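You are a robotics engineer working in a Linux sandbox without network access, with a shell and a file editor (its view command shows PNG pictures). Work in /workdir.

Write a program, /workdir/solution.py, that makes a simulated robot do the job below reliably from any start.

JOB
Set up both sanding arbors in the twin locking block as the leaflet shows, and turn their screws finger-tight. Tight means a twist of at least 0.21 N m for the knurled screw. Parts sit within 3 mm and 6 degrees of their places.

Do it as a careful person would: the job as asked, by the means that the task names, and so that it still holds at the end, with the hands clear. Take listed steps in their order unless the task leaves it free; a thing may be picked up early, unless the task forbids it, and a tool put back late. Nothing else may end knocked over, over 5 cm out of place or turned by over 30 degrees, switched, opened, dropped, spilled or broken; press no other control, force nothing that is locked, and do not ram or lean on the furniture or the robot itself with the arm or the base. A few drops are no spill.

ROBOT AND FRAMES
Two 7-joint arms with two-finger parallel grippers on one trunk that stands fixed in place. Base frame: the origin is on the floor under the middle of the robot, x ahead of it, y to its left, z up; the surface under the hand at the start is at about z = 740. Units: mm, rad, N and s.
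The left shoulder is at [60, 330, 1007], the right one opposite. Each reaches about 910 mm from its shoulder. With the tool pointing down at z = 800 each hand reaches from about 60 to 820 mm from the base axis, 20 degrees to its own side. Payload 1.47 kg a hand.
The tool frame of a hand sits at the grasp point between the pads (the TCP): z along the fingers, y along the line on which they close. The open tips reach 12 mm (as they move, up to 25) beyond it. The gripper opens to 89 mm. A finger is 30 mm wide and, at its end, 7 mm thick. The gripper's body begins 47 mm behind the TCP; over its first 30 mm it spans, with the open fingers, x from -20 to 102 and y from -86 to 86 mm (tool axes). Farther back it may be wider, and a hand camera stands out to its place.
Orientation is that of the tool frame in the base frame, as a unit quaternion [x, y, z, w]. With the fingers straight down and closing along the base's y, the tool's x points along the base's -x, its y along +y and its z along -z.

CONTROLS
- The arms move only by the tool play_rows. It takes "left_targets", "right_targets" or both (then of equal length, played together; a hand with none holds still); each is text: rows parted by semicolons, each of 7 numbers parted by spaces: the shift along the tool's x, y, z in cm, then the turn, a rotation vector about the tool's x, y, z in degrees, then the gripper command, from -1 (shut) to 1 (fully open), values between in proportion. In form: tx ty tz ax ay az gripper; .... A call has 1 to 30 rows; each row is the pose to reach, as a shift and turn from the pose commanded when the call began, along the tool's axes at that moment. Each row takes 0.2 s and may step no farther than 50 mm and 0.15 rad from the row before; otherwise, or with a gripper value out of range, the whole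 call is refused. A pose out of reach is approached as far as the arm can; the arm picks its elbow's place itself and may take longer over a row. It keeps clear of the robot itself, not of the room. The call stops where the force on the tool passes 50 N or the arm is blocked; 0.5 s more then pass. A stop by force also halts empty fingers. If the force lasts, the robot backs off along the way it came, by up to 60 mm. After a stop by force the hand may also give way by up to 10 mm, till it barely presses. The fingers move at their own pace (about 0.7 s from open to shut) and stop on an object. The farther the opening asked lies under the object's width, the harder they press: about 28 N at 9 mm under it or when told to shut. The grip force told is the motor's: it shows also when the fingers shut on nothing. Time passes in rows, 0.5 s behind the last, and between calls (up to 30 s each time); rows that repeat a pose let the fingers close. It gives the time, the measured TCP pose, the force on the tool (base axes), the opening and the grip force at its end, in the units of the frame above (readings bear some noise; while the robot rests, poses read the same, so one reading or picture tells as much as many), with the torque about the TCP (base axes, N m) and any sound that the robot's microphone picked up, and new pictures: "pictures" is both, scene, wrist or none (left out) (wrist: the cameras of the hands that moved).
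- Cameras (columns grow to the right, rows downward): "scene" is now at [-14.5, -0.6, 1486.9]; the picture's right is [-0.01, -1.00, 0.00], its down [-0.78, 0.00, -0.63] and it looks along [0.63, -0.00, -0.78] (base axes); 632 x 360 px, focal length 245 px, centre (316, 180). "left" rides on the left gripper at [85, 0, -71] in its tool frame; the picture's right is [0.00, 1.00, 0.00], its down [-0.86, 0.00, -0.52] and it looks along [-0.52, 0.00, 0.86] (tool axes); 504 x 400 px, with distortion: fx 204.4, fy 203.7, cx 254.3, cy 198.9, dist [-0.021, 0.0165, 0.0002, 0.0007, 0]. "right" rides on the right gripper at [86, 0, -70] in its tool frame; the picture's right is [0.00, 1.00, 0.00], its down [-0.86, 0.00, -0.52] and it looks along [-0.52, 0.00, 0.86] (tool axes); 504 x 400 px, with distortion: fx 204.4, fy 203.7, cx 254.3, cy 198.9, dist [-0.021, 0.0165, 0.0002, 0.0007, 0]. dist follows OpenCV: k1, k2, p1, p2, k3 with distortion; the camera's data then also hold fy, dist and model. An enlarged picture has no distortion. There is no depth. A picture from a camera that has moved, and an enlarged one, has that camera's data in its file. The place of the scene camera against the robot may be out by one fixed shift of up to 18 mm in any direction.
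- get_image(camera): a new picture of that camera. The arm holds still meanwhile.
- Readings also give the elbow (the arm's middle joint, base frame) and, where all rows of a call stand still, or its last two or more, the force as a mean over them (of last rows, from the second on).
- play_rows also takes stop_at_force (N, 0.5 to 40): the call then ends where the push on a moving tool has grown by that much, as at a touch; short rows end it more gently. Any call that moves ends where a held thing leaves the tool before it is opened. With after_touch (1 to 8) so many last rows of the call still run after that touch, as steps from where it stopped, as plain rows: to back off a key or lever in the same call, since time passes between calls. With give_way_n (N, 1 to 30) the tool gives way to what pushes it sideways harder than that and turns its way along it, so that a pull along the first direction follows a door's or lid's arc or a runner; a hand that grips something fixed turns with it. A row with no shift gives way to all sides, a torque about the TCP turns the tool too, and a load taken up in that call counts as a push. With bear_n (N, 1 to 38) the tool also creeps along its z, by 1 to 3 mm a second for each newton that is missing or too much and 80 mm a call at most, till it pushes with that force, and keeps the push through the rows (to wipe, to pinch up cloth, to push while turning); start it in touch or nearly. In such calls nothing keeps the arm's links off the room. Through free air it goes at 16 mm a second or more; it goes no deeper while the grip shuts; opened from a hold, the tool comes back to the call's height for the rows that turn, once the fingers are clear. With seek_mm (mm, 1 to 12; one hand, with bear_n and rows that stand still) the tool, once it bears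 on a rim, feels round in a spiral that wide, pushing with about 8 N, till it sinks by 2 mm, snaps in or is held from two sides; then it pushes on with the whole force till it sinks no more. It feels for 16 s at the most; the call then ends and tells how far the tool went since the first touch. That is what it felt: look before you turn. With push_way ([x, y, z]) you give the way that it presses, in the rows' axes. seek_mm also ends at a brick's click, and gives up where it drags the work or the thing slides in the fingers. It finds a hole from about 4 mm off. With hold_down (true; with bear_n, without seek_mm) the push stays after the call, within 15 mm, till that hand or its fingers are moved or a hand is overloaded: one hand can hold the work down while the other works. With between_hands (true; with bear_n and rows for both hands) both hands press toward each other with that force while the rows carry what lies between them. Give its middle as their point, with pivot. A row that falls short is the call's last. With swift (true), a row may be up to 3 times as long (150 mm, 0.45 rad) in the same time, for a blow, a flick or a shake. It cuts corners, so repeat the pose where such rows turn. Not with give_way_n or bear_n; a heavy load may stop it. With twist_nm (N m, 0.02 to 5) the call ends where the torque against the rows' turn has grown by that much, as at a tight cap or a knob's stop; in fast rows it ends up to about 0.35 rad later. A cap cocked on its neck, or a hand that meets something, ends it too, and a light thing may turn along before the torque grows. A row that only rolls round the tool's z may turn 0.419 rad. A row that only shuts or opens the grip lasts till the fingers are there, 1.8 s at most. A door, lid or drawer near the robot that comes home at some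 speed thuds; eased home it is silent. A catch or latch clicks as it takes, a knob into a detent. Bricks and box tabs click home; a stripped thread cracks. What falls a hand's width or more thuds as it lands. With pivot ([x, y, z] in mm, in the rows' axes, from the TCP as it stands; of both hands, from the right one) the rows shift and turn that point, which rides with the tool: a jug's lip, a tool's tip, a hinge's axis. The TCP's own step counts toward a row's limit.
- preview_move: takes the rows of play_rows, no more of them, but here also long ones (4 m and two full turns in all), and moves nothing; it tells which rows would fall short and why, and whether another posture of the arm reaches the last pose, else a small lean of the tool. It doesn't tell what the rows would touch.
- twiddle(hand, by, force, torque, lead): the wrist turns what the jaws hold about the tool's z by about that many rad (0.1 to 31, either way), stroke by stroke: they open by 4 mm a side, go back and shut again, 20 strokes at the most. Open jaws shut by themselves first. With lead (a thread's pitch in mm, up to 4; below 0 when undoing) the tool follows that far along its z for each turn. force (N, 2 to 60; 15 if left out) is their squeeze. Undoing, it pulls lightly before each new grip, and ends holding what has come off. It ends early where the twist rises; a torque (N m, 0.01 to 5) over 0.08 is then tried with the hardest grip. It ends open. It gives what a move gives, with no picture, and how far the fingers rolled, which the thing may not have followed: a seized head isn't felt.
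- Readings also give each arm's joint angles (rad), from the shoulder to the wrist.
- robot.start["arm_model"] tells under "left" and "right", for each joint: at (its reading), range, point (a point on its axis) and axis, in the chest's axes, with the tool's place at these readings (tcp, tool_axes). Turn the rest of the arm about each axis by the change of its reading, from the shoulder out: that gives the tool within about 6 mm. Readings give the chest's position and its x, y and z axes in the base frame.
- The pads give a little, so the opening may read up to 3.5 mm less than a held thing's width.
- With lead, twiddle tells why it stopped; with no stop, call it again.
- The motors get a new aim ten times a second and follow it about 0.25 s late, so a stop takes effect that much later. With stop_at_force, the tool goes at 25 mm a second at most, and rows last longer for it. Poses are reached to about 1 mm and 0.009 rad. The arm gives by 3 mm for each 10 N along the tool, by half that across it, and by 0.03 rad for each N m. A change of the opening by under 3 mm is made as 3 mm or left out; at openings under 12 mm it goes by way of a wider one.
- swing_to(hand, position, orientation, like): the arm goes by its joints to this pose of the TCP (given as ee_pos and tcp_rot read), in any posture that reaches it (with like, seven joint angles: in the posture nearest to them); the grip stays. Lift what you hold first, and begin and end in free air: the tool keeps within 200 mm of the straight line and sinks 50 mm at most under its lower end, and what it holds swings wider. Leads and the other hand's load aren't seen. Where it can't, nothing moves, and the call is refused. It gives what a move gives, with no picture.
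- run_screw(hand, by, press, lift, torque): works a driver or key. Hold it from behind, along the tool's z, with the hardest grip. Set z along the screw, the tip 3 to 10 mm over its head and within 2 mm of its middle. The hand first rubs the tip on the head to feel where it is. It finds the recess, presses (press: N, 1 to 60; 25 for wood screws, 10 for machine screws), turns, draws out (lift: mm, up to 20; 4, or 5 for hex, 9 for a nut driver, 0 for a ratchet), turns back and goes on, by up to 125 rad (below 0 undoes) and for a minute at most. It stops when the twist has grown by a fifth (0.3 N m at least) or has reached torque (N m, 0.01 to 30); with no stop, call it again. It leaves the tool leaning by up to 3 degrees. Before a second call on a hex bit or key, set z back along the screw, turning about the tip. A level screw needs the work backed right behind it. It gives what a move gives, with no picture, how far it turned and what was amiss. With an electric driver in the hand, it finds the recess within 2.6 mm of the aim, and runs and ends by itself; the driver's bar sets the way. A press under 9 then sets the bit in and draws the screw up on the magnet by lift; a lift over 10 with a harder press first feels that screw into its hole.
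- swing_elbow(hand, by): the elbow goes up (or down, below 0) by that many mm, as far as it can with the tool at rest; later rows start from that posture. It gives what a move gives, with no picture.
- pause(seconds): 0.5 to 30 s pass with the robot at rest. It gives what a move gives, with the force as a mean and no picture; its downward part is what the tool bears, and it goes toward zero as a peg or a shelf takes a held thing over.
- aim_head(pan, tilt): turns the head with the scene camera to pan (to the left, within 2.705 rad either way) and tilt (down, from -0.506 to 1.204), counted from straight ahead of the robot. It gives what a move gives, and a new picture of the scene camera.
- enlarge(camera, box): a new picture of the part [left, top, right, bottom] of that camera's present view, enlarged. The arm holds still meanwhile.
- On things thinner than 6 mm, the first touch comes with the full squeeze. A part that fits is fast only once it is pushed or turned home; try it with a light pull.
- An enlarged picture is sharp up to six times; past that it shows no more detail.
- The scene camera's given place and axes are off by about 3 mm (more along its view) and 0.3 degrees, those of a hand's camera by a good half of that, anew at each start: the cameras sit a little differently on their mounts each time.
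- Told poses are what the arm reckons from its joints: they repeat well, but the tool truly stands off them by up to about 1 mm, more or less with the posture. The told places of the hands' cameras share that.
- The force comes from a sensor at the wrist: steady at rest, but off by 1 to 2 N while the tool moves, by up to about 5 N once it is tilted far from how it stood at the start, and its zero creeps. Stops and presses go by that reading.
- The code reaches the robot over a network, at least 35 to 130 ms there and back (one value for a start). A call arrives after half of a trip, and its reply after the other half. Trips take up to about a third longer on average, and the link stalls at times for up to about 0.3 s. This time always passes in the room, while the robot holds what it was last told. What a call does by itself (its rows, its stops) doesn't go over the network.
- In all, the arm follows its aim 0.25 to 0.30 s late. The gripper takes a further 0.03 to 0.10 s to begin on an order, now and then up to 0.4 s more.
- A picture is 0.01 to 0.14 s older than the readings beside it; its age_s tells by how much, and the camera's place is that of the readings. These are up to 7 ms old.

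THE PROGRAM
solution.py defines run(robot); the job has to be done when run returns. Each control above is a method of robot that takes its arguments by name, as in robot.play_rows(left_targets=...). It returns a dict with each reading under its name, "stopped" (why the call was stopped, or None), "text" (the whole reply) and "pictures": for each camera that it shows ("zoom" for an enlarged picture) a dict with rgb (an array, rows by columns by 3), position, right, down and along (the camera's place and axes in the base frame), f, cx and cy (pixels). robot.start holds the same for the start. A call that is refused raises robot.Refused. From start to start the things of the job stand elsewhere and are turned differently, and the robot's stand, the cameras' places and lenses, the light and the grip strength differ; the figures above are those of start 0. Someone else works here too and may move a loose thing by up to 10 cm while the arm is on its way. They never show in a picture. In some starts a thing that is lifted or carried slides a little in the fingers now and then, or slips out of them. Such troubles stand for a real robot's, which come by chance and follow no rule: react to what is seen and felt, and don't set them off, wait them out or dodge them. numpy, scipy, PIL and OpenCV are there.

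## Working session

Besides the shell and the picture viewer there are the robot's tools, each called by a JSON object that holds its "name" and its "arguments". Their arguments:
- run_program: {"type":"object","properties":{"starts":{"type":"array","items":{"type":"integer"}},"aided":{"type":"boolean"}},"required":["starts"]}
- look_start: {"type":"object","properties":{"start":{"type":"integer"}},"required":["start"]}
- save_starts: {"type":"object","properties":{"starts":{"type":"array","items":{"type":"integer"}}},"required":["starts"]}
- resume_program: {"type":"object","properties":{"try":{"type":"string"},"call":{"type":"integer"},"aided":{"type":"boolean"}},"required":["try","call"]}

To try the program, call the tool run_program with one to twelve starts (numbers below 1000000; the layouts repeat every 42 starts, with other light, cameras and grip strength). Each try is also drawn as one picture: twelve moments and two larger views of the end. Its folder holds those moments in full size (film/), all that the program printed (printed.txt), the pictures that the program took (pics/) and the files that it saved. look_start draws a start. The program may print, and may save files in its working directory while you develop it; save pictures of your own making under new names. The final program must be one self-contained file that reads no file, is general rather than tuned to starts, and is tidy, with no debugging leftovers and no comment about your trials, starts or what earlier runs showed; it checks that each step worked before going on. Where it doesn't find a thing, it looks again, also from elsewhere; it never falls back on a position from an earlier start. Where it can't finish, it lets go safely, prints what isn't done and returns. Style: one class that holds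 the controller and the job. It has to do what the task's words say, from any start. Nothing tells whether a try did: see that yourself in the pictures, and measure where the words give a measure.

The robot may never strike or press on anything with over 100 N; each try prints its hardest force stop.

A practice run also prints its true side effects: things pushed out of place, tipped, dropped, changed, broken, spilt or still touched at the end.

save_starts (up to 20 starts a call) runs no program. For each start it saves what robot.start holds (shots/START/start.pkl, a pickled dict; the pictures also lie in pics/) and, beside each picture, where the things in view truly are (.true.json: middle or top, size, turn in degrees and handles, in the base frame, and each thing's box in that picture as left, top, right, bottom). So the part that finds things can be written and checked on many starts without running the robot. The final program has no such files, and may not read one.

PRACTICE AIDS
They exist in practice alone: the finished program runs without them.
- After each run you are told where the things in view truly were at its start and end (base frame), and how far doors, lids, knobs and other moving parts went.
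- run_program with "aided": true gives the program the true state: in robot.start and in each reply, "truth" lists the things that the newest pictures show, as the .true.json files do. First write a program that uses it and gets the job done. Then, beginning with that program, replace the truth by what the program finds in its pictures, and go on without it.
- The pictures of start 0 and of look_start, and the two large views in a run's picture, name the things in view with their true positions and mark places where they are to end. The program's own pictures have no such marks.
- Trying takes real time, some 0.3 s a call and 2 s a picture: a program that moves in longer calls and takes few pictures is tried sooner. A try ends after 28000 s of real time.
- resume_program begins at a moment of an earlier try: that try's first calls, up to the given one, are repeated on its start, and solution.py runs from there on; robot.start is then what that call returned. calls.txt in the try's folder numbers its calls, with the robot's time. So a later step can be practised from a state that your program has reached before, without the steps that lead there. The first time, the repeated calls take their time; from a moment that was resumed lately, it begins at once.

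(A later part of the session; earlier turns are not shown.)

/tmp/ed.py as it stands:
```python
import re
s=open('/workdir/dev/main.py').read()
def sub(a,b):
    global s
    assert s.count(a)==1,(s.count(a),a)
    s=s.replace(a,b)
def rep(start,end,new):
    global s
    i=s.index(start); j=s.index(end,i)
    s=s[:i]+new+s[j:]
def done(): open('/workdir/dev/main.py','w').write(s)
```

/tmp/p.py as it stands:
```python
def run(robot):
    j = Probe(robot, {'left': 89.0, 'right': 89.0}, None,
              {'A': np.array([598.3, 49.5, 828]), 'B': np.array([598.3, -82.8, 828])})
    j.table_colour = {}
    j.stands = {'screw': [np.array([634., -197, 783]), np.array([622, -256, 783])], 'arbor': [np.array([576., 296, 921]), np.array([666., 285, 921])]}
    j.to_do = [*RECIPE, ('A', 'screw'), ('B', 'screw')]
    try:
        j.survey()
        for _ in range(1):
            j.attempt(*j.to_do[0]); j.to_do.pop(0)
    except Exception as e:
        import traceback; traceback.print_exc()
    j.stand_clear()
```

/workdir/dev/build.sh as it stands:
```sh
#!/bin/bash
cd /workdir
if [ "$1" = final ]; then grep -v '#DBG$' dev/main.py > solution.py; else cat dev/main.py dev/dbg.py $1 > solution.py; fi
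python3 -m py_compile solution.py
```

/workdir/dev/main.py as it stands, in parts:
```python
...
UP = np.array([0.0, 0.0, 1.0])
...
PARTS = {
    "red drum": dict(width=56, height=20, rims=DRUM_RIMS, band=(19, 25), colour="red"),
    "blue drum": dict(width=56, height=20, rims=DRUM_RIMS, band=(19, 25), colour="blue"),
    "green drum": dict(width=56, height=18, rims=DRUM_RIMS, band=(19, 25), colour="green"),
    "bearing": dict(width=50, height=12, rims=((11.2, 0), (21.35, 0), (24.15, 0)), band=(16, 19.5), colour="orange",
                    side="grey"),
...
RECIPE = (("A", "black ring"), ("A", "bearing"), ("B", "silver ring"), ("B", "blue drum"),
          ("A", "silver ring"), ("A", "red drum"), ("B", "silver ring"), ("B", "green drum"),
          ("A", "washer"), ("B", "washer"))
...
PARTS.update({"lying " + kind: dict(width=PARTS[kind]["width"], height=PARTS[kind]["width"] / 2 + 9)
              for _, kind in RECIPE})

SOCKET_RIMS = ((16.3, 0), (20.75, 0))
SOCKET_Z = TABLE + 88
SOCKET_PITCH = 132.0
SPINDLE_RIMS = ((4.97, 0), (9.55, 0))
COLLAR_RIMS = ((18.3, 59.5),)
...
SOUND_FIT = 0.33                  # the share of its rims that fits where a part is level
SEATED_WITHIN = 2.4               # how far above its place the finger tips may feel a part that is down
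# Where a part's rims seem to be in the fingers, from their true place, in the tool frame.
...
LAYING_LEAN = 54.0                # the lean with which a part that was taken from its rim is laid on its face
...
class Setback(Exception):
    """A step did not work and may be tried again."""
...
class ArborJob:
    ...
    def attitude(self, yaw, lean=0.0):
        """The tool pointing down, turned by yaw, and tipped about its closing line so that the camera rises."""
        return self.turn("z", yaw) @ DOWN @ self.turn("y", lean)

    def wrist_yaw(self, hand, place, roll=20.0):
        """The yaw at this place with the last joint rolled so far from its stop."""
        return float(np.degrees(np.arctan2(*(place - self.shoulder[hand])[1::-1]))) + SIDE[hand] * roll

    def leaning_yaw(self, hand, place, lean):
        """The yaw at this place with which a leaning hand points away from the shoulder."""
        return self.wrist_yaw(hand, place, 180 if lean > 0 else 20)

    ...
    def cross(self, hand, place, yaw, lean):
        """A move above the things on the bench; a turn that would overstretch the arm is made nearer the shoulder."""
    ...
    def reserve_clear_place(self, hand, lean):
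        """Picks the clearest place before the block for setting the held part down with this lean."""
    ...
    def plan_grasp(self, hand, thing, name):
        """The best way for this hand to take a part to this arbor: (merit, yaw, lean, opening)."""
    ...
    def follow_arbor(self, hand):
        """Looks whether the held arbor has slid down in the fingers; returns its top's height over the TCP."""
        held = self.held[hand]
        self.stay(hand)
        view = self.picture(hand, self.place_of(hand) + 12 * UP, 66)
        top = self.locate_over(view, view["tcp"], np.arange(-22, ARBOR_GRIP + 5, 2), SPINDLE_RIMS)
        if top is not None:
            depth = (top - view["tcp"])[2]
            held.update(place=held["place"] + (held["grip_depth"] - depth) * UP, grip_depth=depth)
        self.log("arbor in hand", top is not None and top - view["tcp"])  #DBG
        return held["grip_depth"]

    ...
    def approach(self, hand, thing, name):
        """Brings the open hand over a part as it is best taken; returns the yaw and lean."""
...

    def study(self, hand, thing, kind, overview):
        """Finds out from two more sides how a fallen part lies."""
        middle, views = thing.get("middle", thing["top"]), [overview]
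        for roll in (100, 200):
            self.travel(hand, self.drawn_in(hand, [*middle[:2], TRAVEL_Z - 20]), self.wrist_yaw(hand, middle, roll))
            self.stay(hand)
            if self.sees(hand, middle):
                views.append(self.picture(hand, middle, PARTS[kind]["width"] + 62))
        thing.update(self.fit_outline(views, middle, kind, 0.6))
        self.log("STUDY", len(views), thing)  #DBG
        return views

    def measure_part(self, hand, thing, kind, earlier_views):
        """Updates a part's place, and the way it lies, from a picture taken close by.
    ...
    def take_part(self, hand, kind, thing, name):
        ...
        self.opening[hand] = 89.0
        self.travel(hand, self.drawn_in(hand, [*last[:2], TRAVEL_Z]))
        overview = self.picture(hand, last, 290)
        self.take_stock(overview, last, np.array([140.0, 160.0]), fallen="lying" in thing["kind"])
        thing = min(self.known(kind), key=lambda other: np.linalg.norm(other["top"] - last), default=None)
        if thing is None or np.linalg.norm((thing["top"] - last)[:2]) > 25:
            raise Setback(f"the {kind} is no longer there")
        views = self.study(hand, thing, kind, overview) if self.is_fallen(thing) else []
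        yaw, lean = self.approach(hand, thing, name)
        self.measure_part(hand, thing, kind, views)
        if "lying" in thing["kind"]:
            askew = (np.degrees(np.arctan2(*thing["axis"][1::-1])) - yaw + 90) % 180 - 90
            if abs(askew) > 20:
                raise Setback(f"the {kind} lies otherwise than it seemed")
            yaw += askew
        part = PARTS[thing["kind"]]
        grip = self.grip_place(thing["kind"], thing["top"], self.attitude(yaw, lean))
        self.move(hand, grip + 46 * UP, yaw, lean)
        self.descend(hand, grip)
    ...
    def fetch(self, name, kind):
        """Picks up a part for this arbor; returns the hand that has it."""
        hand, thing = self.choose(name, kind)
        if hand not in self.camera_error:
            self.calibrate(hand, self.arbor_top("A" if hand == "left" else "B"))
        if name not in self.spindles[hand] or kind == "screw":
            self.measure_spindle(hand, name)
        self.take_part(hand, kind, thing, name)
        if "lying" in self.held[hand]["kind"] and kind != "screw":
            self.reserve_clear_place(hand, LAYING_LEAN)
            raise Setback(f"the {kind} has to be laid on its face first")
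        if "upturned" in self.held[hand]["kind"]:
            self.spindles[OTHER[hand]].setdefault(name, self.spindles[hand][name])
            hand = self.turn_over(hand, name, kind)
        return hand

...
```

```bash
cd /workdir; cp dev/final_v14.py solution.py; diff dev/main.py dev/main_v14.py; ls runs/049_start188; grep -v "^ *[0-9.]* *stock\|fallen \[\]" runs/049_start188/log.txt | cut -c1-260 | head -90
```

```text
680,681c680
<         """Parts of this kind that do not lie face up, by their outlines; away from parts that could be mistaken.
<         What seems to be a screw outside its stand may itself be a ring on its rim."""
---
>         """Parts of this kind that do not lie face up, by their outlines; away from parts that could be mistaken."""
686d684
<         like = [part for part in like if kind == "screw" or not self.is_fallen(part)]
calls.txt
film
film.png
log.txt
pics
printed.txt
solution.py
[230]   . l [518.5, 183.8, 1100.1] yaw 2 F [-0.3, 0.1, 0.1] Tz 0.0 w 88.4 0.1 j [0.5, 0.0, -0.2, 1.6, -0.0, 1.5, -2.8]   
[230]   . newkey stopped None
[230]   . newkey text clock: 230.2 left_ee_pos: [518.5, 183.8, 1100.1] left_tcp_rot: [-0.02, 1.0, 0.00
[230]   . newkey clock 230.2
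[230]   . newkey left_ee_pos [518.5, 183.8, 1100.1]
[230]   . newkey left_tcp_rot [-0.02, 1.0, 0.003, 0.001]
[230]   . newkey left_ft_force [-0.3, 0.1, 0.1]
[230]   . newkey left_torque [-0.03, -0.05, 0.0]
[230]   . newkey left_grip_width 88.4
[230]   . newkey left_gripper_force 0.1
[230]   . newkey left_joint angles [0.501, 0.017, -0.192, 1.639, -0.002, 1.485, -2.793]
[230]   . newkey left_elbow [114.9, 312.1, 1299.1]
[230]   . newkey right_ee_pos [360.9, -400.7, 1080.0]
[230]   . newkey right_tcp_rot [0.284, 0.959, 0.0, 0.0]
[230]   . newkey right_ft_force [0.2, -0.7, 0.8]
[230]   . newkey right_torque [0.1, 0.03, 0.01]
[230]   . newkey right_grip_width 26.4
[230]   . newkey right_gripper_force 0.0
[230]   . newkey right_joint angles [-0.01, -0.583, -0.159, 2.238, -0.087, 1.484, -2.702]
[230]   . newkey right_elbow [-58.0, -337.3, 1280.0]
[230]   . newkey left joints allow a turn about the tool's z of [0.175, -5.76]
[230]   . newkey chest position [-0.0, 0.1, 1007.0]
[230]   . newkey chest axes [[1.0, 0.0, 0.0], [0.0, 1.0, 0.0], [0.0, 0.0, 1.0]]
[230]   . newkey head pan, tilt [-0.077, 0.904]
[230]   . newkey pictures {}
[230]   . pic 1 left
[233]   . r [518.9, -216.5, 1100.2] yaw -6 F [0.6, -0.5, 0.5] Tz 0.0 w 88.8 0.1 j [0.2, -0.0, 0.0, 1.7, -0.0, 1.5, -2.8]   
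[233]   . newkey right joints allow a turn about the tool's z of [5.76, -0.175]
[233]   . r [519.0, -216.3, 1100.0] yaw -6 F [0.3, -0.3, 0.7] Tz 0.0 w 88.8 0.0 j [0.2, -0.0, 0.0, 1.7, 0.0, 1.5, -2.8]   
[233]   . pic 2 right
[233] stock [('bearing', [530.0, 177.0], 0.98), ('silver ring', [437.0, -25.0], 0.99), ('silver ring', [412.0, 107.0], 0.99), ('washer', [499.0, 76.0], 0.99), ('washer', [510.0, -13.0], 0.97)]
[233] stock [('red drum', [431.0, -288.0], 1.0), ('blue drum', [435.0, -160.0], 1.0), ('green drum', [525.0, -261.0], 0.99), ('silver ring', [522.0, -193.0], 0.99), ('silver ring', [436.0, -24.0], 0.99), ('washer', [509.0, -10.0], 0.94), ('screw', [622.0, -256
[233] === STEP A black ring
[237]   . l [518.4, 182.8, 1100.2] yaw 2 F [0.1, 0.2, 0.0] Tz 0.01 w 88.4 0.0 j [0.5, 0.0, -0.2, 1.6, -0.0, 1.5, -2.8]   
[237]   . pic 3 left
[238]   . r [519.0, -216.3, 1100.2] yaw -6 F [0.3, -0.4, 0.8] Tz 0.0 w 88.8 0.1 j [0.2, -0.0, 0.0, 1.7, 0.0, 1.5, -2.8]   
[238]   . pic 4 right
[238] stock [('bearing', [530.0, 178.0], 0.98), ('silver ring', [412.0, 107.0], 0.99), ('silver ring', [436.0, -25.0], 0.99), ('washer', [499.0, 76.0], 0.99), ('washer', [509.0, -13.0], 0.96)]
[238] stock [('red drum', [431.0, -288.0], 1.0), ('blue drum', [435.0, -160.0], 0.99), ('green drum', [525.0, -261.0], 0.99), ('silver ring', [522.0, -193.0], 1.0), ('silver ring', [436.0, -23.0], 0.99), ('washer', [509.0, -10.0], 0.94), ('screw', [622.0, -256
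[244]   . l [593.3, 283.5, 1099.5] yaw 15 F [-0.5, 0.3, 0.1] Tz 0.0 w 88.4 0.1 j [0.3, 0.2, -0.3, 1.4, 0.1, 1.5, -2.8]   
[245]   . l [593.1, 282.9, 1099.3] yaw 15 F [-0.5, 0.4, -0.3] Tz 0.0 w 88.4 0.0 j [0.3, 0.2, -0.3, 1.4, 0.1, 1.5, -2.8]   
[245]   . pic 5 left
[247]   . r [593.2, -317.5, 1100.1] yaw -19 F [0.5, -0.2, 0.6] Tz 0.0 w 88.8 0.1 j [0.1, 0.2, -0.1, 1.4, 0.0, 1.5, -2.8]   
[248]   . r [592.9, -317.1, 1100.2] yaw -18 F [0.2, -0.3, 0.6] Tz 0.01 w 88.8 0.0 j [0.1, 0.2, -0.1, 1.4, 0.0, 1.5, -2.8]   
[248]   . pic 6 right
[248] stock [('bearing', [529.0, 177.0], 0.99), ('washer', [498.0, 75.0], 0.98)]
[248] stock [('green drum', [525.0, -261.0], 1.0), ('silver ring', [522.0, -192.0], 1.0), ('silver ring', [429.0, -287.0], 0.99), ('screw', [623.0, -255.0], 0.71), ('screw', [634.0, -196.0], 0.64)]
[254]   . r [360.0, -399.9, 1078.4] yaw -33 F [0.5, -0.5, 1.1] Tz 0.01 w 88.8 0.0 j [-0.0, -0.6, -0.1, 2.3, -0.1, 1.5, -2.7]   
[256]   . l [453.0, 43.3, 1100.3] yaw -16 F [-0.1, 0.3, 0.0] Tz 0.0 w 88.4 0.0 j [0.6, 0.0, 0.0, 1.6, -0.0, 1.5, -2.8]   
[257]   . l [452.9, 43.3, 1100.1] yaw -16 F [-0.2, 0.3, -0.1] Tz 0.01 w 88.4 0.1 j [0.6, 0.0, 0.0, 1.6, -0.0, 1.5, -2.8]   
[257]   . pic 7 left
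[260]   . l [360.4, 400.5, 1079.4] yaw 33 F [-0.1, -0.2, -0.1] Tz 0.0 w 88.4 0.1 j [0.3, -0.6, -0.4, 2.2, -0.2, 1.5, -2.6]   
[263]   . r [453.2, -75.9, 1099.7] yaw 13 F [0.5, -0.2, 0.5] Tz 0.0 w 88.8 0.2 j [0.4, -0.0, 0.2, 1.7, 0.0, 1.5, -2.8]   
[264]   . r [453.5, -76.7, 1100.3] yaw 13 F [0.6, -0.4, 0.7] Tz 0.0 w 88.8 0.1 j [0.3, -0.0, 0.2, 1.7, 0.0, 1.5, -2.8]   
[264]   . pic 8 right
[264] stock [('blue drum', [437.0, -161.0], 0.98), ('bearing', [530.0, 179.0], 0.96), ('silver ring', [437.0, -25.0], 0.99), ('silver ring', [413.0, 108.0], 0.99), ('washer', [501.0, 77.0], 0.98), ('washer', [510.0, -12.0], 0.97), ('silver ring', [522.0, -194.
[264] stock [('red drum', [432.0, -289.0], 0.99), ('blue drum', [436.0, -161.0], 0.99), ('green drum', [526.0, -261.0], 0.98), ('bearing', [530.0, 179.0], 0.96), ('silver ring', [413.0, 108.0], 0.99), ('silver ring', [437.0, -24.0], 0.99), ('silver ring', [522
[271]   . r [360.1, -400.0, 1080.9] yaw -33 F [0.6, -0.5, 0.2] Tz 0.0 w 88.8 0.1 j [-0.0, -0.6, -0.1, 2.2, -0.1, 1.5, -2.7]   
[274]   . l [593.9, 83.0, 1099.4] yaw -5 F [-0.3, -0.2, 0.3] Tz 0.0 w 88.4 0.0 j [0.5, 0.5, -0.2, 1.0, 0.1, 1.6, -2.8]   
[275]   . l [593.7, 83.1, 1099.2] yaw -5 F [-0.2, 0.2, 0.1] Tz 0.0 w 88.4 0.1 j [0.5, 0.5, -0.2, 1.0, 0.1, 1.6, -2.8]   
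[275]   . pic 9 left
[278]   . l [359.9, 400.3, 1079.2] yaw 33 F [-0.3, 0.0, 0.2] Tz 0.01 w 88.4 0.1 j [0.3, -0.6, -0.3, 2.2, -0.2, 1.5, -2.6]   
[281]   . r [593.5, -116.4, 1099.2] yaw 2 F [0.4, -0.6, 0.8] Tz 0.01 w 88.8 0.0 j [0.3, 0.4, 0.1, 1.2, -0.1, 1.6, -2.8]   
[282]   . r [593.3, -116.6, 1100.1] yaw 2 F [0.5, -0.3, 0.3] Tz 0.01 w 88.8 0.1 j [0.3, 0.4, 0.1, 1.2, -0.1, 1.6, -2.8]   
[282]   . pic 10 right
[282] stock [('bearing', [530.0, 179.0], 0.98), ('silver ring', [436.0, -25.0], 0.99), ('washer', [499.0, 77.0], 0.99), ('washer', [509.0, -12.0], 0.98), ('screw', [509.0, -37.0], 0.4)]
[282] stock [('green drum', [525.0, -261.0], 0.99), ('silver ring', [436.0, -24.0], 0.99), ('silver ring', [521.0, -193.0], 0.99), ('silver ring', [433.0, -161.0], 0.99), ('washer', [499.0, 78.0], 0.99), ('silver ring', [429.0, -293.0], 0.89), ('screw', [634.0
[288]   . l [444.3, 313.2, 1100.0] yaw 18 F [0.2, 0.2, -0.2] Tz 0.0 w 88.4 0.0 j [0.4, -0.3, -0.3, 2.0, -0.1, 1.5, -2.7]   
[289]   . l [443.2, 313.3, 1100.0] yaw 18 F [-0.1, 0.0, 0.0] Tz 0.0 w 88.4 0.1 j [0.4, -0.3, -0.3, 2.0, -0.1, 1.5, -2.7]   
[289]   . pic 11 left
[291]   . r [444.1, -347.3, 1100.4] yaw -22 F [0.6, -0.5, 1.0] Tz 0.0 w 88.8 0.0 j [0.0, -0.3, -0.1, 2.0, -0.0, 1.5, -2.8]   
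[292]   . r [444.1, -347.2, 1100.1] yaw -22 F [0.4, -0.2, 0.7] Tz 0.01 w 88.8 0.0 j [0.0, -0.3, -0.1, 2.0, -0.0, 1.5, -2.8]   
[292]   . pic 12 right
[292] stock [('bearing', [530.0, 177.0], 0.97), ('silver ring', [412.0, 106.0], 0.99), ('washer', [499.0, 75.0], 0.95)]
[292] stock [('red drum', [432.0, -287.0], 1.0), ('blue drum', [436.0, -159.0], 1.0), ('green drum', [526.0, -260.0], 0.99), ('silver ring', [522.0, -191.0], 0.99), ('screw', [622.0, -255.0], 0.76), ('screw', [634.0, -196.0], 0.74)]
[292] fallen [('lying black ring', [509.0, -43.0, 776.0], 0.73)]
[292] fallen [('lying black ring', [508.0, -42.0, 776.0], 0.72)]
[292] fallen [('lying black ring', [510.0, -43.0, 776.0], 0.65)]
[292] fallen [('lying black ring', [509.0, -42.0, 776.0], 0.48)]
[292] fallen [('lying black ring', [509.0, -43.0, 776.0], 0.72)]
[292] fallen [('lying black ring', [509.0, -42.0, 776.0], 0.59)]
[299]   . l [360.3, 400.5, 1079.3] yaw 33 F [0.2, 0.2, -0.3] Tz 0.01 w 88.4 0.1 j [0.3, -0.6, -0.3, 2.2, -0.2, 1.5, -2.6]   
[301]   . r [598.6, -82.2, 1018.7] yaw 5 F [0.4, -0.5, 0.5] Tz 0.01 w 60.1 0.0 j [0.3, 0.4, 0.2, 1.3, -0.1, 1.4, -2.7]   
[302]   . r [598.5, -83.2, 1018.5] yaw 5 F [0.0, -0.3, 0.6] Tz 0.0 w 60.1 0.2 j [0.3, 0.4, 0.2, 1.3, -0.1, 1.4, -2.8]   
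[303]   . r [598.6, -83.1, 1018.9] yaw 5 F [0.3, -0.2, 0.5] Tz 0.0 w 60.1 0.0 j [0.3, 0.4, 0.2, 1.3, -0.1, 1.4, -2.8]   
[303]   . newkey left_mean force [0.08, 0.37, -0.11]
[303]   . newkey right_mean force [0.27, -0.19, 0.53]
[303]   . pic 13 right
[303] locate [598.3 -82.8 929. ] -> (array([598.74, -82.81, 929.36]), array([-0., -0.,  1.]), 0.7331646513193846) [0.84, 0.83, 0.81]
[304]   . r [598.4, -83.1, 967.3] yaw 5 F [0.5, -0.2, 0.5] Tz 0.0 w 60.1 0.1 j [0.3, 0.4, 0.2, 1.5, -0.1, 1.2, -2.7]   
```

View /workdir/runs/049_start188/film.png

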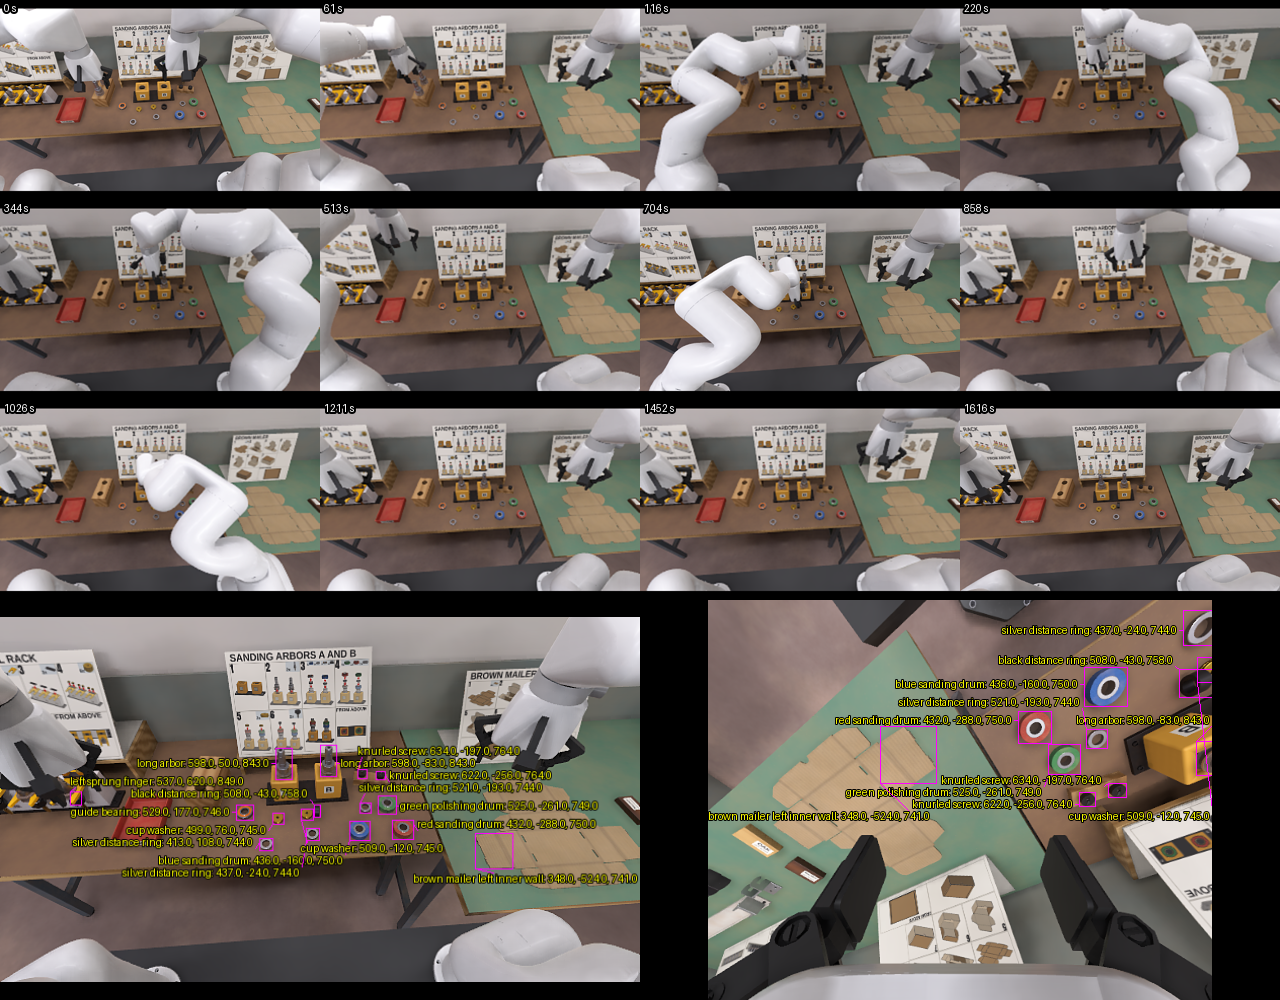

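```bash
cd /workdir; grep -n "plan\|SETBACK\|STUDY\|OUTLINE\|STEP" runs/049_start188/log.txt | cut -c1-250 | head -70; echo; awk '/plan lying/{c++} c==1' runs/049_start188/log.txt | grep -v "stock\|newkey" | cut -c1-220 | head -24
```

```text
33:[233] === STEP A black ring
134:[340] STUDY 3 {'kind': 'lying black ring', 'top': array([509.37, -43.2 , 776.  ]), 'middle': array([509.37, -43.2 , 758.  ]), 'axis': array([0.16, 0.99, 0.  ]), 'score': 0.7477923067493447}
135:[340] plan lying black ring right (-68.41534869587558, -99.0, -12.0, 50)
140:[348] OUTLINE {'kind': 'lying black ring', 'top': array([509.37, -42.8 , 776.  ]), 'middle': array([509.37, -42.8 , 758.  ]), 'axis': array([0.1 , 0.99, 0.  ]), 'score': 0.8094596011938504}
144:[353] SETBACK Missing('the hand met something on the way down')
155:[366] === STEP A black ring
254:[469] STUDY 3 {'kind': 'lying black ring', 'top': array([509.19, -42.79, 776.  ]), 'middle': array([509.19, -42.79, 758.  ]), 'axis': array([0.16, 0.99, 0.  ]), 'score': 0.7349831873443122}
255:[469] plan lying black ring left (-72.60187185992915, 81.0, 12.0, 50)
260:[478] OUTLINE {'kind': 'lying black ring', 'top': array([509.19, -42.79, 776.  ]), 'middle': array([509.19, -42.79, 758.  ]), 'axis': array([0.1 , 0.99, 0.  ]), 'score': 0.8001154423555024}
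264:[482] SETBACK Missing('the hand met something on the way down')
274:[493] === STEP A black ring
342:[571] STUDY 3 {'kind': 'lying black ring', 'top': array([509.46, -42.61, 776.  ]), 'middle': array([509.46, -42.61, 758.  ]), 'axis': array([0.16, 0.99, 0.  ]), 'score': 0.7178717315880827}
343:[571] plan lying black ring right (-80.62590208787694, -279.0, 12.0, 50)
348:[581] OUTLINE {'kind': 'lying black ring', 'top': array([509.06, -42.61, 776.  ]), 'middle': array([509.06, -42.61, 758.  ]), 'axis': array([0.1 , 0.99, 0.  ]), 'score': 0.7940534674381193}
351:[585] SETBACK Missing('the hand met something on the way down')
363:[604] === STEP A black ring
434:[690] STUDY 3 {'kind': 'lying black ring', 'top': array([508.96, -43.02, 776.  ]), 'middle': array([508.96, -43.02, 758.  ]), 'axis': array([0.16, 0.99, 0.  ]), 'score': 0.7546001787731705}
435:[690] plan lying black ring left (-88.08634189735803, 261.0, -12.0, 50)
440:[699] OUTLINE {'kind': 'lying black ring', 'top': array([509.36, -43.02, 776.  ]), 'middle': array([509.36, -43.02, 758.  ]), 'axis': array([0.1 , 0.99, 0.  ]), 'score': 0.8106310244570352}
443:[704] SETBACK Missing('the hand met something on the way down')
454:[720] === STEP A black ring
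522:[801] STUDY 3 {'kind': 'lying black ring', 'top': array([509.09, -43.08, 776.  ]), 'middle': array([509.09, -43.08, 758.  ]), 'axis': array([0.16, 0.99, 0.  ]), 'score': 0.7379653444783988}
523:[801] plan lying black ring right (-100.90764406409487, -99.0, -12.0, 50)
528:[810] OUTLINE {'kind': 'lying black ring', 'top': array([509.09, -42.68, 776.  ]), 'middle': array([509.09, -42.68, 758.  ]), 'axis': array([0.1 , 0.99, 0.  ]), 'score': 0.8045122292051162}
531:[814] SETBACK Missing('the hand met something on the way down')
542:[827] === STEP A black ring
610:[907] STUDY 3 {'kind': 'lying black ring', 'top': array([508.85, -42.82, 776.  ]), 'middle': array([508.85, -42.82, 758.  ]), 'axis': array([0.16, 0.99, 0.  ]), 'score': 0.7239251063078964}
611:[907] plan lying black ring left (-105.72241144346397, 81.0, 12.0, 50)
616:[916] OUTLINE {'kind': 'lying black ring', 'top': array([509.25, -42.82, 776.  ]), 'middle': array([509.25, -42.82, 758.  ]), 'axis': array([0.1 , 0.99, 0.  ]), 'score': 0.7947138097890165}
619:[921] SETBACK Missing('the hand met something on the way down')
629:[932] === STEP A black ring
697:[1013] STUDY 3 {'kind': 'lying black ring', 'top': array([508.86, -43.21, 776.  ]), 'middle': array([508.86, -43.21, 758.  ]), 'axis': array([0.16, 0.99, 0.  ]), 'score': 0.7156711950019001}
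698:[1013] plan lying black ring right (-116.02319939146199, -279.0, 12.0, 50)
703:[1023] OUTLINE {'kind': 'lying black ring', 'top': array([508.86, -42.81, 776.  ]), 'middle': array([508.86, -42.81, 758.  ]), 'axis': array([0.1 , 0.99, 0.  ]), 'score': 0.7925560961743882}
706:[1027] SETBACK Missing('the hand met something on the way down')
718:[1047] === STEP A black ring
789:[1136] STUDY 3 {'kind': 'lying black ring', 'top': array([508.85, -42.82, 776.  ]), 'middle': array([508.85, -42.82, 758.  ]), 'axis': array([0.16, 0.99, 0.  ]), 'score': 0.7352898548043694}
790:[1136] plan lying black ring left (-120.31454944950454, 261.0, -12.0, 50)
795:[1145] OUTLINE {'kind': 'lying black ring', 'top': array([509.25, -42.82, 776.  ]), 'middle': array([509.25, -42.82, 758.  ]), 'axis': array([0.1 , 0.99, 0.  ]), 'score': 0.801428150503289}
798:[1150] SETBACK Missing('the hand met something on the way down')
809:[1166] === STEP A black ring
877:[1247] STUDY 3 {'kind': 'lying black ring', 'top': array([509.46, -43.22, 776.  ]), 'middle': array([509.46, -43.22, 758.  ]), 'axis': array([0.16, 0.99, 0.  ]), 'score': 0.74840621739053}
878:[1247] plan lying black ring right (-134.4779365977576, -99.0, -12.0, 50)
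883:[1256] OUTLINE {'kind': 'lying black ring', 'top': array([509.06, -42.82, 776.  ]), 'middle': array([509.06, -42.82, 758.  ]), 'axis': array([0.1 , 0.99, 0.  ]), 'score': 0.8127115095638778}
886:[1260] SETBACK Missing('the hand met something on the way down')
897:[1274] === STEP A black ring
968:[1362] STUDY 3 {'kind': 'lying black ring', 'top': array([508.85, -42.83, 776.  ]), 'middle': array([508.85, -42.83, 758.  ]), 'axis': array([0.16, 0.99, 0.  ]), 'score': 0.7258715818392828}
969:[1362] plan lying black ring left (-138.75461187477154, 81.0, 12.0, 50)
974:[1371] OUTLINE {'kind': 'lying black ring', 'top': array([509.25, -42.83, 776.  ]), 'middle': array([509.25, -42.83, 758.  ]), 'axis': array([0.1 , 0.99, 0.  ]), 'score': 0.7917852757102423}
978:[1375] SETBACK Missing('the hand met something on the way down')
988:[1386] === STEP A black ring
1056:[1468] STUDY 3 {'kind': 'lying black ring', 'top': array([508.86, -42.62, 776.  ]), 'middle': array([508.86, -42.62, 758.  ]), 'axis': array([0.16, 0.99, 0.  ]), 'score': 0.6785574016699845}
1057:[1468] plan lying black ring right (-146.64059707367133, -279.0, 12.0, 50)
1062:[1478] OUTLINE {'kind': 'lying black ring', 'top': array([509.26, -42.62, 776.  ]), 'middle': array([509.26, -42.62, 758.  ]), 'axis': array([0.1 , 0.99, 0.  ]), 'score': 0.7793021771158967}
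1066:[1482] SETBACK Missing('the hand met something on the way down')
1078:[1501] === STEP A black ring
1149:[1590] STUDY 3 {'kind': 'lying black ring', 'top': array([509.45, -43.51, 776.  ]), 'middle': array([509.45, -43.51, 758.  ]), 'axis': array([0.16, 0.99, 0.  ]), 'score': 0.7370889835750412}
1150:[1590] plan lying black ring left (-156.07140985810426, 261.0, -12.0, 50)
1155:[1600] OUTLINE {'kind': 'lying black ring', 'top': array([509.45, -43.11, 776.  ]), 'middle': array([509.45, -43.11, 758.  ]), 'axis': array([0.1 , 0.99, 0.  ]), 'score': 0.7929956174420812}
1158:[1604] SETBACK Missing('the hand met something on the way down')

[340] plan lying black ring right (-68.41534869587558, -99.0, -12.0, 50)
[343]   . r [509.5, -44.2, 990.1] yaw -99 F [-1.2, -0.2, 0.1] Tz 0.03 w 50.2 0.1 j [0.5, 0.3, 0.2, 1.5, -0.2, 1.4, -0.7]   
[345]   . r [509.0, -44.6, 879.4] yaw -99 F [-1.2, -0.2, 0.5] Tz 0.03 w 50.2 0.1 j [0.5, 0.4, 0.1, 1.7, -0.2, 1.2, -0.7]   
[348]   . r [509.5, -44.1, 827.0] yaw -99 F [-1.2, 0.0, 0.0] Tz 0.04 w 50.2 0.1 j [0.5, 0.5, 0.1, 1.8, -0.2, 1.0, -0.6] {'stop_at_force': 7}  
[348]   . pic 22 right
[348] OUTLINE {'kind': 'lying black ring', 'top': array([509.37, -42.8 , 776.  ]), 'middle': array([509.37, -42.8 , 758.  ]), 'axis': array([0.1 , 0.99, 0.  ]), 'score': 0.8094596011938504}
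[351]   . r [509.8, -43.3, 825.5] yaw -96 F [-0.7, -0.2, -0.5] Tz 0.03 w 50.2 0.0 j [0.5, 0.5, 0.1, 1.8, -0.3, 1.0, -0.7]   
[353]   . r [508.9, -43.5, 808.0] yaw -96 F [-2.7, 0.2, 0.3] Tz 0.04 w 49.5 0.1 j [0.5, 0.5, 0.1, 1.8, -0.3, 1.0, -0.7] {'stop_at_force': 7} stopped in row 8 (right hand): the force on the tool changed by as much as was 
[353] SETBACK Missing('the hand met something on the way down')
[355]   . r [509.6, -43.7, 1010.2] yaw -96 F [-0.8, -0.2, -0.3] Tz 0.02 w 50.2 0.1 j [0.5, 0.3, 0.2, 1.5, -0.2, 1.5, -0.8]   
[359]   . r [361.0, -400.5, 1080.2] yaw -33 F [0.6, -0.2, 0.0] Tz 0.0 w 50.2 0.1 j [0.3, -0.6, -0.4, 2.2, -0.2, 1.5, -2.6]   
[361]   . l [519.8, 183.5, 1099.4] yaw 2 F [-0.7, 0.3, 0.0] Tz 0.01 w 88.4 0.0 j [0.5, 0.0, -0.2, 1.6, 0.0, 1.5, -2.8]   
[362]   . l [518.9, 184.3, 1099.7] yaw 2 F [0.1, 0.1, -0.2] Tz 0.01 w 88.4 0.1 j [0.5, 0.0, -0.2, 1.6, 0.0, 1.5, -2.8]   
[362]   . pic 24 left
[365]   . r [519.0, -216.4, 1099.7] yaw -6 F [0.1, -0.3, 0.4] Tz 0.0 w 88.8 0.0 j [0.5, -0.0, -0.3, 1.7, -0.0, 1.5, -2.8]   
[366]   . r [519.0, -216.5, 1099.7] yaw -6 F [0.1, -0.2, 0.5] Tz 0.0 w 88.8 0.1 j [0.5, -0.0, -0.3, 1.7, -0.0, 1.5, -2.8]   
[366]   . pic 25 right
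[366] === STEP A black ring
[370]   . l [519.0, 184.2, 1099.8] yaw 2 F [-0.3, -0.1, -0.1] Tz 0.01 w 88.4 0.1 j [0.5, 0.0, -0.2, 1.6, 0.0, 1.5, -2.8]   
[370]   . pic 26 left
[370]   . r [518.8, -216.5, 1099.8] yaw -6 F [0.4, -0.2, 0.3] Tz 0.0 w 88.8 0.1 j [0.5, -0.0, -0.3, 1.7, -0.0, 1.5, -2.8]   
[370]   . pic 27 right
[375]   . l [593.4, 284.5, 1100.4] yaw 15 F [-0.3, 0.2, -0.3] Tz 0.01 w 88.4 0.1 j [0.4, 0.2, -0.3, 1.4, 0.1, 1.5, -2.8]   
[376]   . l [592.7, 283.2, 1100.5] yaw 15 F [-0.3, 0.4, -0.3] Tz 0.01 w 88.4 0.0 j [0.4, 0.2, -0.3, 1.4, 0.1, 1.5, -2.8]   
```

```bash
cd /workdir; sed -n 140,395p dev/main.py
```

```text
    def pose(self, hand):
        return (np.array(self.state[hand + "_ee_pos"], float),
                Rotation.from_quat(self.state[hand + "_tcp_rot"]).as_matrix())

    def place_of(self, hand):
        return self.pose(hand)[0]

    @staticmethod
    def turn(axis, degrees):
        return Rotation.from_euler(axis, degrees, degrees=True).as_matrix()

    def attitude(self, yaw, lean=0.0):
        """The tool pointing down, turned by yaw, and tipped about its closing line so that the camera rises."""
        return self.turn("z", yaw) @ DOWN @ self.turn("y", lean)

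    def wrist_yaw(self, hand, place, roll=20.0):
        """The yaw at this place with the last joint rolled so far from its stop."""
        return float(np.degrees(np.arctan2(*(place - self.shoulder[hand])[1::-1]))) + SIDE[hand] * roll

    def leaning_yaw(self, hand, place, lean):
        """The yaw at this place with which a leaning hand points away from the shoulder."""
        return self.wrist_yaw(hand, place, 180 if lean > 0 else 20)

    def spare_reach(self, hand, place, rot):
        """How far the arm is from being stretched in this pose."""
        out = place - self.shoulder[hand]
        beside = out - (out @ rot[:, 2]) * rot[:, 2]
        wrist = out - WRIST_BEHIND * rot[:, 2] - WRIST_BESIDE * beside / np.linalg.norm(beside)
        return ARM_SPAN - float(np.linalg.norm(wrist))

    def ceiling(self, hand, place, rot, z):
        """The highest pose over this place, up to z, that the arm reaches."""
        while z > place[2] and self.spare_reach(hand, np.array([*place[:2], z]), rot) < 8:
            z -= 3
        return np.array([*place[:2], max(z, place[2])])

    def drawn_in(self, hand, place, rots=(DOWN,)):
        """The place, or the nearest one toward the shoulder that the hand reaches however it is turned in rots."""
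        place = np.array(place, float)
        while min(self.spare_reach(hand, place, rot) for rot in rots) < 12:
            place[:2] += 0.01 * (self.shoulder[hand] - place)[:2]
        return place

    def nearer_hand(self, place):
        return min(SIDE, key=lambda hand: np.linalg.norm(place - self.shoulder[hand]))

    def least_lean(self, hand, place, yaw, spare):
        """The least outward lean with which the hand reaches this place with so much to spare."""
        return next((lean for lean in OUTWARD_LEANS
                     if self.spare_reach(hand, place, self.attitude(yaw, lean)) > spare), OUTWARD_LEANS[-1])

    def stances(self, hand, place):
        """The leans with which the hand reaches this place, least first."""
        reached = [lean for lean in LEANS
                   if self.spare_reach(hand, place, self.attitude(self.leaning_yaw(hand, place, lean), lean)) > 12]
        return reached or [self.least_lean(hand, place, self.wrist_yaw(hand, place, 180), 12)]

    def yaw_of(self, hand):
        """The hand's turn about the vertical, with the full turns counted by the last joint."""
        closing = self.aim[hand][1][:, 1]
        yaw = np.degrees(np.arctan2(-closing[0], closing[1]))
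        by_joint = SIDE[hand] * np.degrees(self.state[hand + "_joint angles"][6] - self.roll_zero[hand])
        return yaw + 360 * np.round((by_joint - yaw) / 360)

    @staticmethod
    def tip_length(opening):
        """How far the finger tips reach beyond the TCP at this opening."""
        return float(np.interp(opening, (22, 36, 48, 57, 66, 89), (25.3, 24.5, 23.1, 21.7, 19.8, 12.7)))

    def play(self, hand, poses, **options):
        """Plays poses given in the base frame; returns why the call stopped, or None."""
        start, start_rot = self.aim[hand]
        grip = np.clip(self.opening[hand] / 44.5 - 1, -1, 1)
        rows = []
        for place, rot in poses:
            shift = start_rot.T @ (place - start) / 10
            twist = Rotation.from_matrix(start_rot.T @ rot).as_rotvec(degrees=True)
            rows.append(" ".join(f"{value:.4f}" for value in (*shift, *twist, grip)))
        self.state = self.robot.play_rows(**{hand + "_targets": "; ".join(rows)}, **options)
        (place, rot), (wanted, wanted_rot) = self.pose(hand), poses[-1]
        miss = Rotation.from_matrix(wanted_rot.T @ rot).as_rotvec()
        if self.state["stopped"] or np.linalg.norm(place - wanted) > 2.5 or np.linalg.norm(miss) > 0.03:
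            self.aim[hand] = place, rot
        else:
            self.aim[hand] = (wanted + 0.35 * (place - wanted),
                              wanted_rot @ Rotation.from_rotvec(0.35 * miss).as_matrix())
        self.dbg_state(hand, options)  #DBG
        if self.held[hand] and not self.holds(hand):
            self.held[hand] = None
            raise Slipped("it slipped out of the fingers")
        return self.state["stopped"]

    def line_of_poses(self, hand, place, yaw, lean, step, rot):
        start, start_rot = self.aim[hand]
        swing = 0.0 if yaw is None else yaw - self.yaw_of(hand)
        end_rot = rot if yaw is None else self.attitude(yaw, lean)
        rest = Rotation.from_matrix(start_rot.T @ self.turn("z", -swing) @ end_rot).as_rotvec()
        angle = abs(np.radians(swing)) + np.linalg.norm(rest)
        count = int(np.ceil(max(np.linalg.norm(place - start) / step, angle / 0.135, 1e-3)))
        paces = np.array([0.35, 0.7] + [1.0] * (count - 1) + [0.7, 0.35]) if count > 2 else np.ones(count)
        return [(start + share * (place - start),
                 self.turn("z", share * swing) @ start_rot @ Rotation.from_rotvec(share * rest).as_matrix())
                for share in np.cumsum(paces) / paces.sum()]

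    def glide(self, hand, place, yaw=None, lean=0.0, step=40.0, rot=None, **options):
        """Goes in a straight line, turning to a yaw and lean or to the axes rot; with neither it does not turn."""
        rot = self.aim[hand][1] if rot is None else rot
        for _ in range(5):
            poses = self.line_of_poses(hand, np.asarray(place, float), yaw, lean, step, rot)
            stopped = self.play(hand, poses if len(poses) <= 30 else poses[:24], **options)
            if stopped or len(poses) <= 30:
                break
        return stopped

    def move(self, hand, place, yaw=None, lean=0.0, step=40.0, rot=None):
        """A move through free air, which has to arrive."""
        rot = self.aim[hand][1] if rot is None else rot
        end_rot = rot if yaw is None else self.attitude(yaw, lean)
        for _ in range(3):
            stopped = self.glide(hand, place, yaw, lean, step, rot)
            if stopped and "force" in stopped:
                break
            miss = Rotation.from_matrix(end_rot.T @ self.pose(hand)[1]).magnitude()
            if miss < 0.05 and np.linalg.norm(self.place_of(hand) - place) < 3:
                return
        raise Setback(f"the {hand} hand did not get where it was sent")

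    def stay(self, hand, rows=1, **options):
        return self.play(hand, [self.aim[hand]] * rows, **options)

    def lower(self, hand, z, force, step=5.0):
        """Goes straight down to z or to a touch; returns how far above z it ended."""
        self.glide(hand, [*self.aim[hand][0][:2], z], step=step, stop_at_force=force)
        return self.place_of(hand)[2] - z

    def descend(self, hand, place, step=5.0):
        """Goes straight down to the height of a place where the hand should meet nothing."""
        if self.lower(hand, place[2], 7, step) > 2.5:
            raise Missing("the hand met something on the way down")

    def press(self, hand, force, **options):
        """Bears straight down, however the hand leans."""
        self.stay(hand, 3, bear_n=force, push_way=(self.aim[hand][1].T @ -UP).round(4).tolist(), **options)

    def swivel(self, hand, axis, degrees):
        """Turns the hand about the upright axis through this point."""
        place, rot = self.aim[hand]
        rows = min(int(abs(degrees) / 4) + 1, 20)
        turns = [self.turn("z", degrees * (row + 1) / rows) for row in range(rows)]
        self.play(hand, [(axis + turn @ (place - axis), turn @ rot) for turn in turns])

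    def rise(self, hand, z, step=30.0):
        goal = self.ceiling(hand, *self.aim[hand], z)
        if self.place_of(hand)[2] < goal[2] - 2:
            self.move(hand, goal, step=step)

    def travel(self, hand, place, yaw=None, lean=0.0, over=TRAVEL_Z):
        """Goes up, across and down; the other hand leaves the bench first."""
        other = OTHER[hand]
        yaw = self.wrist_yaw(hand, place) if yaw is None else yaw
        if SIDE[hand] * (place[1] - self.place_of(other)[1]) < 360 or SIDE[hand] * place[1] < 150:
            self.park(other)
        if np.linalg.norm(self.place_of(hand)[:2] - place[:2]) > 45 or abs(self.yaw_of(hand) - yaw) > 10:
            self.rise(hand, over)
            start, rot = self.aim[hand]
            if start[2] < over - 20:
                self.log("CORNER", start, over)  #DBG
                self.move(hand, self.drawn_in(hand, [*start[:2], over], [rot]))
            self.cross(hand, self.ceiling(hand, place, self.attitude(yaw, lean), over), yaw, lean)
        self.move(hand, place, yaw, lean)

    def cross(self, hand, place, yaw, lean):
        """A move above the things on the bench; a turn that would overstretch the arm is made nearer the shoulder."""
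        poses = self.line_of_poses(hand, place, yaw, lean, 40.0, None)
        if min(self.spare_reach(hand, *pose) for pose in poses) < 2:
            corner = self.drawn_in(hand, self.aim[hand][0], [rot for _, rot in poses])
            self.log("DETOUR", corner)  #DBG
            self.move(hand, corner)
            self.move(hand, corner, yaw, lean)
        self.move(hand, place, yaw, lean)

    def park(self, hand):
        rest = np.array([360.0, 400.0 * SIDE[hand], TRAVEL_Z + 70])
        if np.linalg.norm(self.place_of(hand) - rest) > 20:
            self.rise(hand, TRAVEL_Z)
            self.cross(hand, rest, self.wrist_yaw(hand, rest), 0.0)

    def is_tangled(self, hand, limit):
        """Whether the first joint has strayed from the way that the arm points, toward its stop."""
        pointing = -SIDE[hand] * np.radians(self.wrist_yaw(hand, self.place_of(hand), 0))
        return abs(self.state[hand + "_joint angles"][0] - pointing) > limit

    def untangle(self, hand):
        """Away from the bench, swings the arm into its plain posture."""
        self.park(hand)
        place, rot = self.pose(hand)
        angles = self.state[hand + "_joint angles"]
        plain = [-SIDE[hand] * np.radians(self.wrist_yaw(hand, place, 0)), -0.4, 0.0, 2.2, 0.0, 1.4, angles[6]]
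        with suppress(self.robot.Refused):
            self.state = self.robot.swing_to(hand=hand, position=place.tolist(), like=np.array(plain).tolist(),
                                             orientation=Rotation.from_matrix(rot).as_quat().tolist())
        self.aim[hand] = self.pose(hand)
        self.log("UNTANGLE", hand, angles, self.state[hand + "_joint angles"])  #DBG

    def set_fingers(self, hand, opening):
        self.held[hand] = None
        self.opening[hand] = opening
        self.stay(hand, 2)

    def grasp(self, hand, width, yaw, lean, soft=False):
        """Shuts the fingers and checks that a thing of this width is between them; a soft one is held lightly."""
        opening = self.opening[hand]
        self.set_fingers(hand, width - SOFT_SQUEEZE if soft else 0.0)
        self.log("grasp", width, self.state[hand + "_grip_width"], self.state[hand + "_gripper_force"])  #DBG
        self.held[hand] = dict(width=width, place=self.place_of(hand), yaw=yaw, lean=lean, opening=opening)
        if not self.holds(hand) or self.state[hand + "_grip_width"] > width + 2:
            self.set_fingers(hand, opening)
            raise Missing("the fingers did not close on it")

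    def holds(self, hand):
        return (self.state[hand + "_grip_width"] > 0.9 * self.held[hand]["width"] - 4
                and self.state[hand + "_gripper_force"] > 0.8)

    def reserve_clear_place(self, hand, lean):
        """Picks the clearest place before the block for setting the held part down with this lean."""
        held, plans = self.held[hand], []
        for away, across in product((-105, -140, -175), range(-100, 301, 20)):
            place = self.turn("z", self.block_yaw()) @ [away, SIDE[hand] * across, TABLE + 27]
            place[:2] += self.block_middle()[:2]
            yaw = self.leaning_yaw(hand, place, lean)
            rot = self.attitude(yaw, lean)
            room = min(self.clearance(self.hand_points(held["opening"]) @ rot.T + place, None),
                       self.clearance((place + 20 * rot[:, 2] - 10 * UP)[None], None) - held["width"] / 2)
            spare = self.spare_reach(hand, place + 160 * UP, rot)
            plans.append((min(room, 30) + min(spare - 8, 0) + min(FOLDED_SPARE - spare, 0) / 5, place, yaw))
        _, place, yaw = max(plans, key=lambda plan: plan[0])
        self.log("CLEAR PLACE", _, place, yaw, self.spare_reach(hand, place, self.attitude(yaw, lean)))  #DBG
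        held.update(place=place, yaw=yaw, lean=lean)

    def put_back(self, hand):
        """Sets what the hand holds down where it was taken from, or on the place reserved for it."""
        origin = self.held[hand]
        try:
            self.rise(hand, TRAVEL_Z, step=10)
            above = self.ceiling(hand, origin["place"], self.attitude(origin["yaw"], origin["lean"]), TRAVEL_Z)
            self.travel(hand, above, origin["yaw"], origin["lean"])
            for seek in (5, 10):
                if self.lower(hand, origin["place"][2] - 3, 9) > 15:
                    self.press(hand, 6, seek_mm=seek)
        except Setback:
            self.lower(hand, TABLE + 27, 9)
        self.set_fingers(hand, origin["opening"])

    # ----------------------------------------------------------------- cameras
```

```bash
cd /workdir; cat > /tmp/e.py <<'E'
exec(open('/tmp/ed.py').read())
sub('''              for _, kind in RECIPE})

SOCKET_RIMS''','''              for _, kind in RECIPE})
# Where the hand has no room to span that rim, the part is hemmed in, and is taken by its faces.
PARTS.update({"hemmed lying " + kind: dict(width=PARTS[kind]["height"], height=PARTS[kind]["width"] / 2)
              for _, kind in RECIPE})

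SOCKET_RIMS''')
sub('''    def reserve_clear_place(self, hand, lean):
        """Picks the clearest place before the block for setting the held part down with this lean."""
''','''    def reserve_clear_place(self, hand, lean, by_faces=False):
        """Picks the clearest place before the block for setting the held part down with this lean.
        A part held by its faces is to stand there on its rim again, turned so that the hand can span the rim."""
''')
sub('''            yaw = self.leaning_yaw(hand, place, lean)
            rot = self.attitude(yaw, lean)
            room =''','''            yaw = self.wrist_yaw(hand, place, 110) if by_faces else self.leaning_yaw(hand, place, lean)
            rot = self.attitude(yaw, lean)
            room =''')
sub('''        held.update(place=place, yaw=yaw, lean=lean)
''','''        if by_faces:
            place[2] = held["place"][2]
        held.update(place=place, yaw=yaw, lean=lean)
''')
sub('''    def study(self, hand, thing, kind, overview):''','''    @staticmethod
    def is_on_rim(kind):
        return "lying" in kind and "screw" not in kind

    @staticmethod
    def mark_hemmed(thing):
        """Has a part on its rim taken by its faces."""
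        thing.update(kind="hemmed " + thing["kind"], axis=np.cross(thing["axis"], UP))

    def study(self, hand, thing, kind, overview):''')
sub('''        yaw, lean = self.approach(hand, thing, name)
        self.measure_part(hand, thing, kind, views)
''','''        hemmed = self.is_on_rim(thing["kind"]) and self.plan_grasp(hand, thing, name)[0] < NO_ROOM
        if hemmed:
            self.mark_hemmed(thing)
        yaw, lean = self.approach(hand, thing, name)
        self.measure_part(hand, thing, kind, views)
        if hemmed:
            self.mark_hemmed(thing)
''')
sub('''        if "lying" in self.held[hand]["kind"] and kind != "screw":
            self.reserve_clear_place(hand, LAYING_LEAN)
            raise Setback(f"the {kind} has to be laid on its face first")
        if "upturned" in self.held[hand]["kind"]:
''','''        held = self.held[hand]
        if "hemmed" in held["kind"]:
            self.reserve_clear_place(hand, held["lean"], by_faces=True)
            raise Setback(f"the {kind} has to be moved into the clear first")
        if self.is_on_rim(held["kind"]):
            self.reserve_clear_place(hand, LAYING_LEAN)
            raise Setback(f"the {kind} has to be laid on its face first")
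        if "upturned" in held["kind"]:
''')
sub('''SEATED_WITHIN = 2.4 ''','''NO_ROOM = -15.0                   # the merit of a grasp with which the hand would touch something
SEATED_WITHIN = 2.4 ''')
done()
E
python3 /tmp/e.py; cat dev/probe.py /tmp/p.py > /tmp/pp.py; dev/build.sh /tmp/pp.py; echo built
```

```text
built
```

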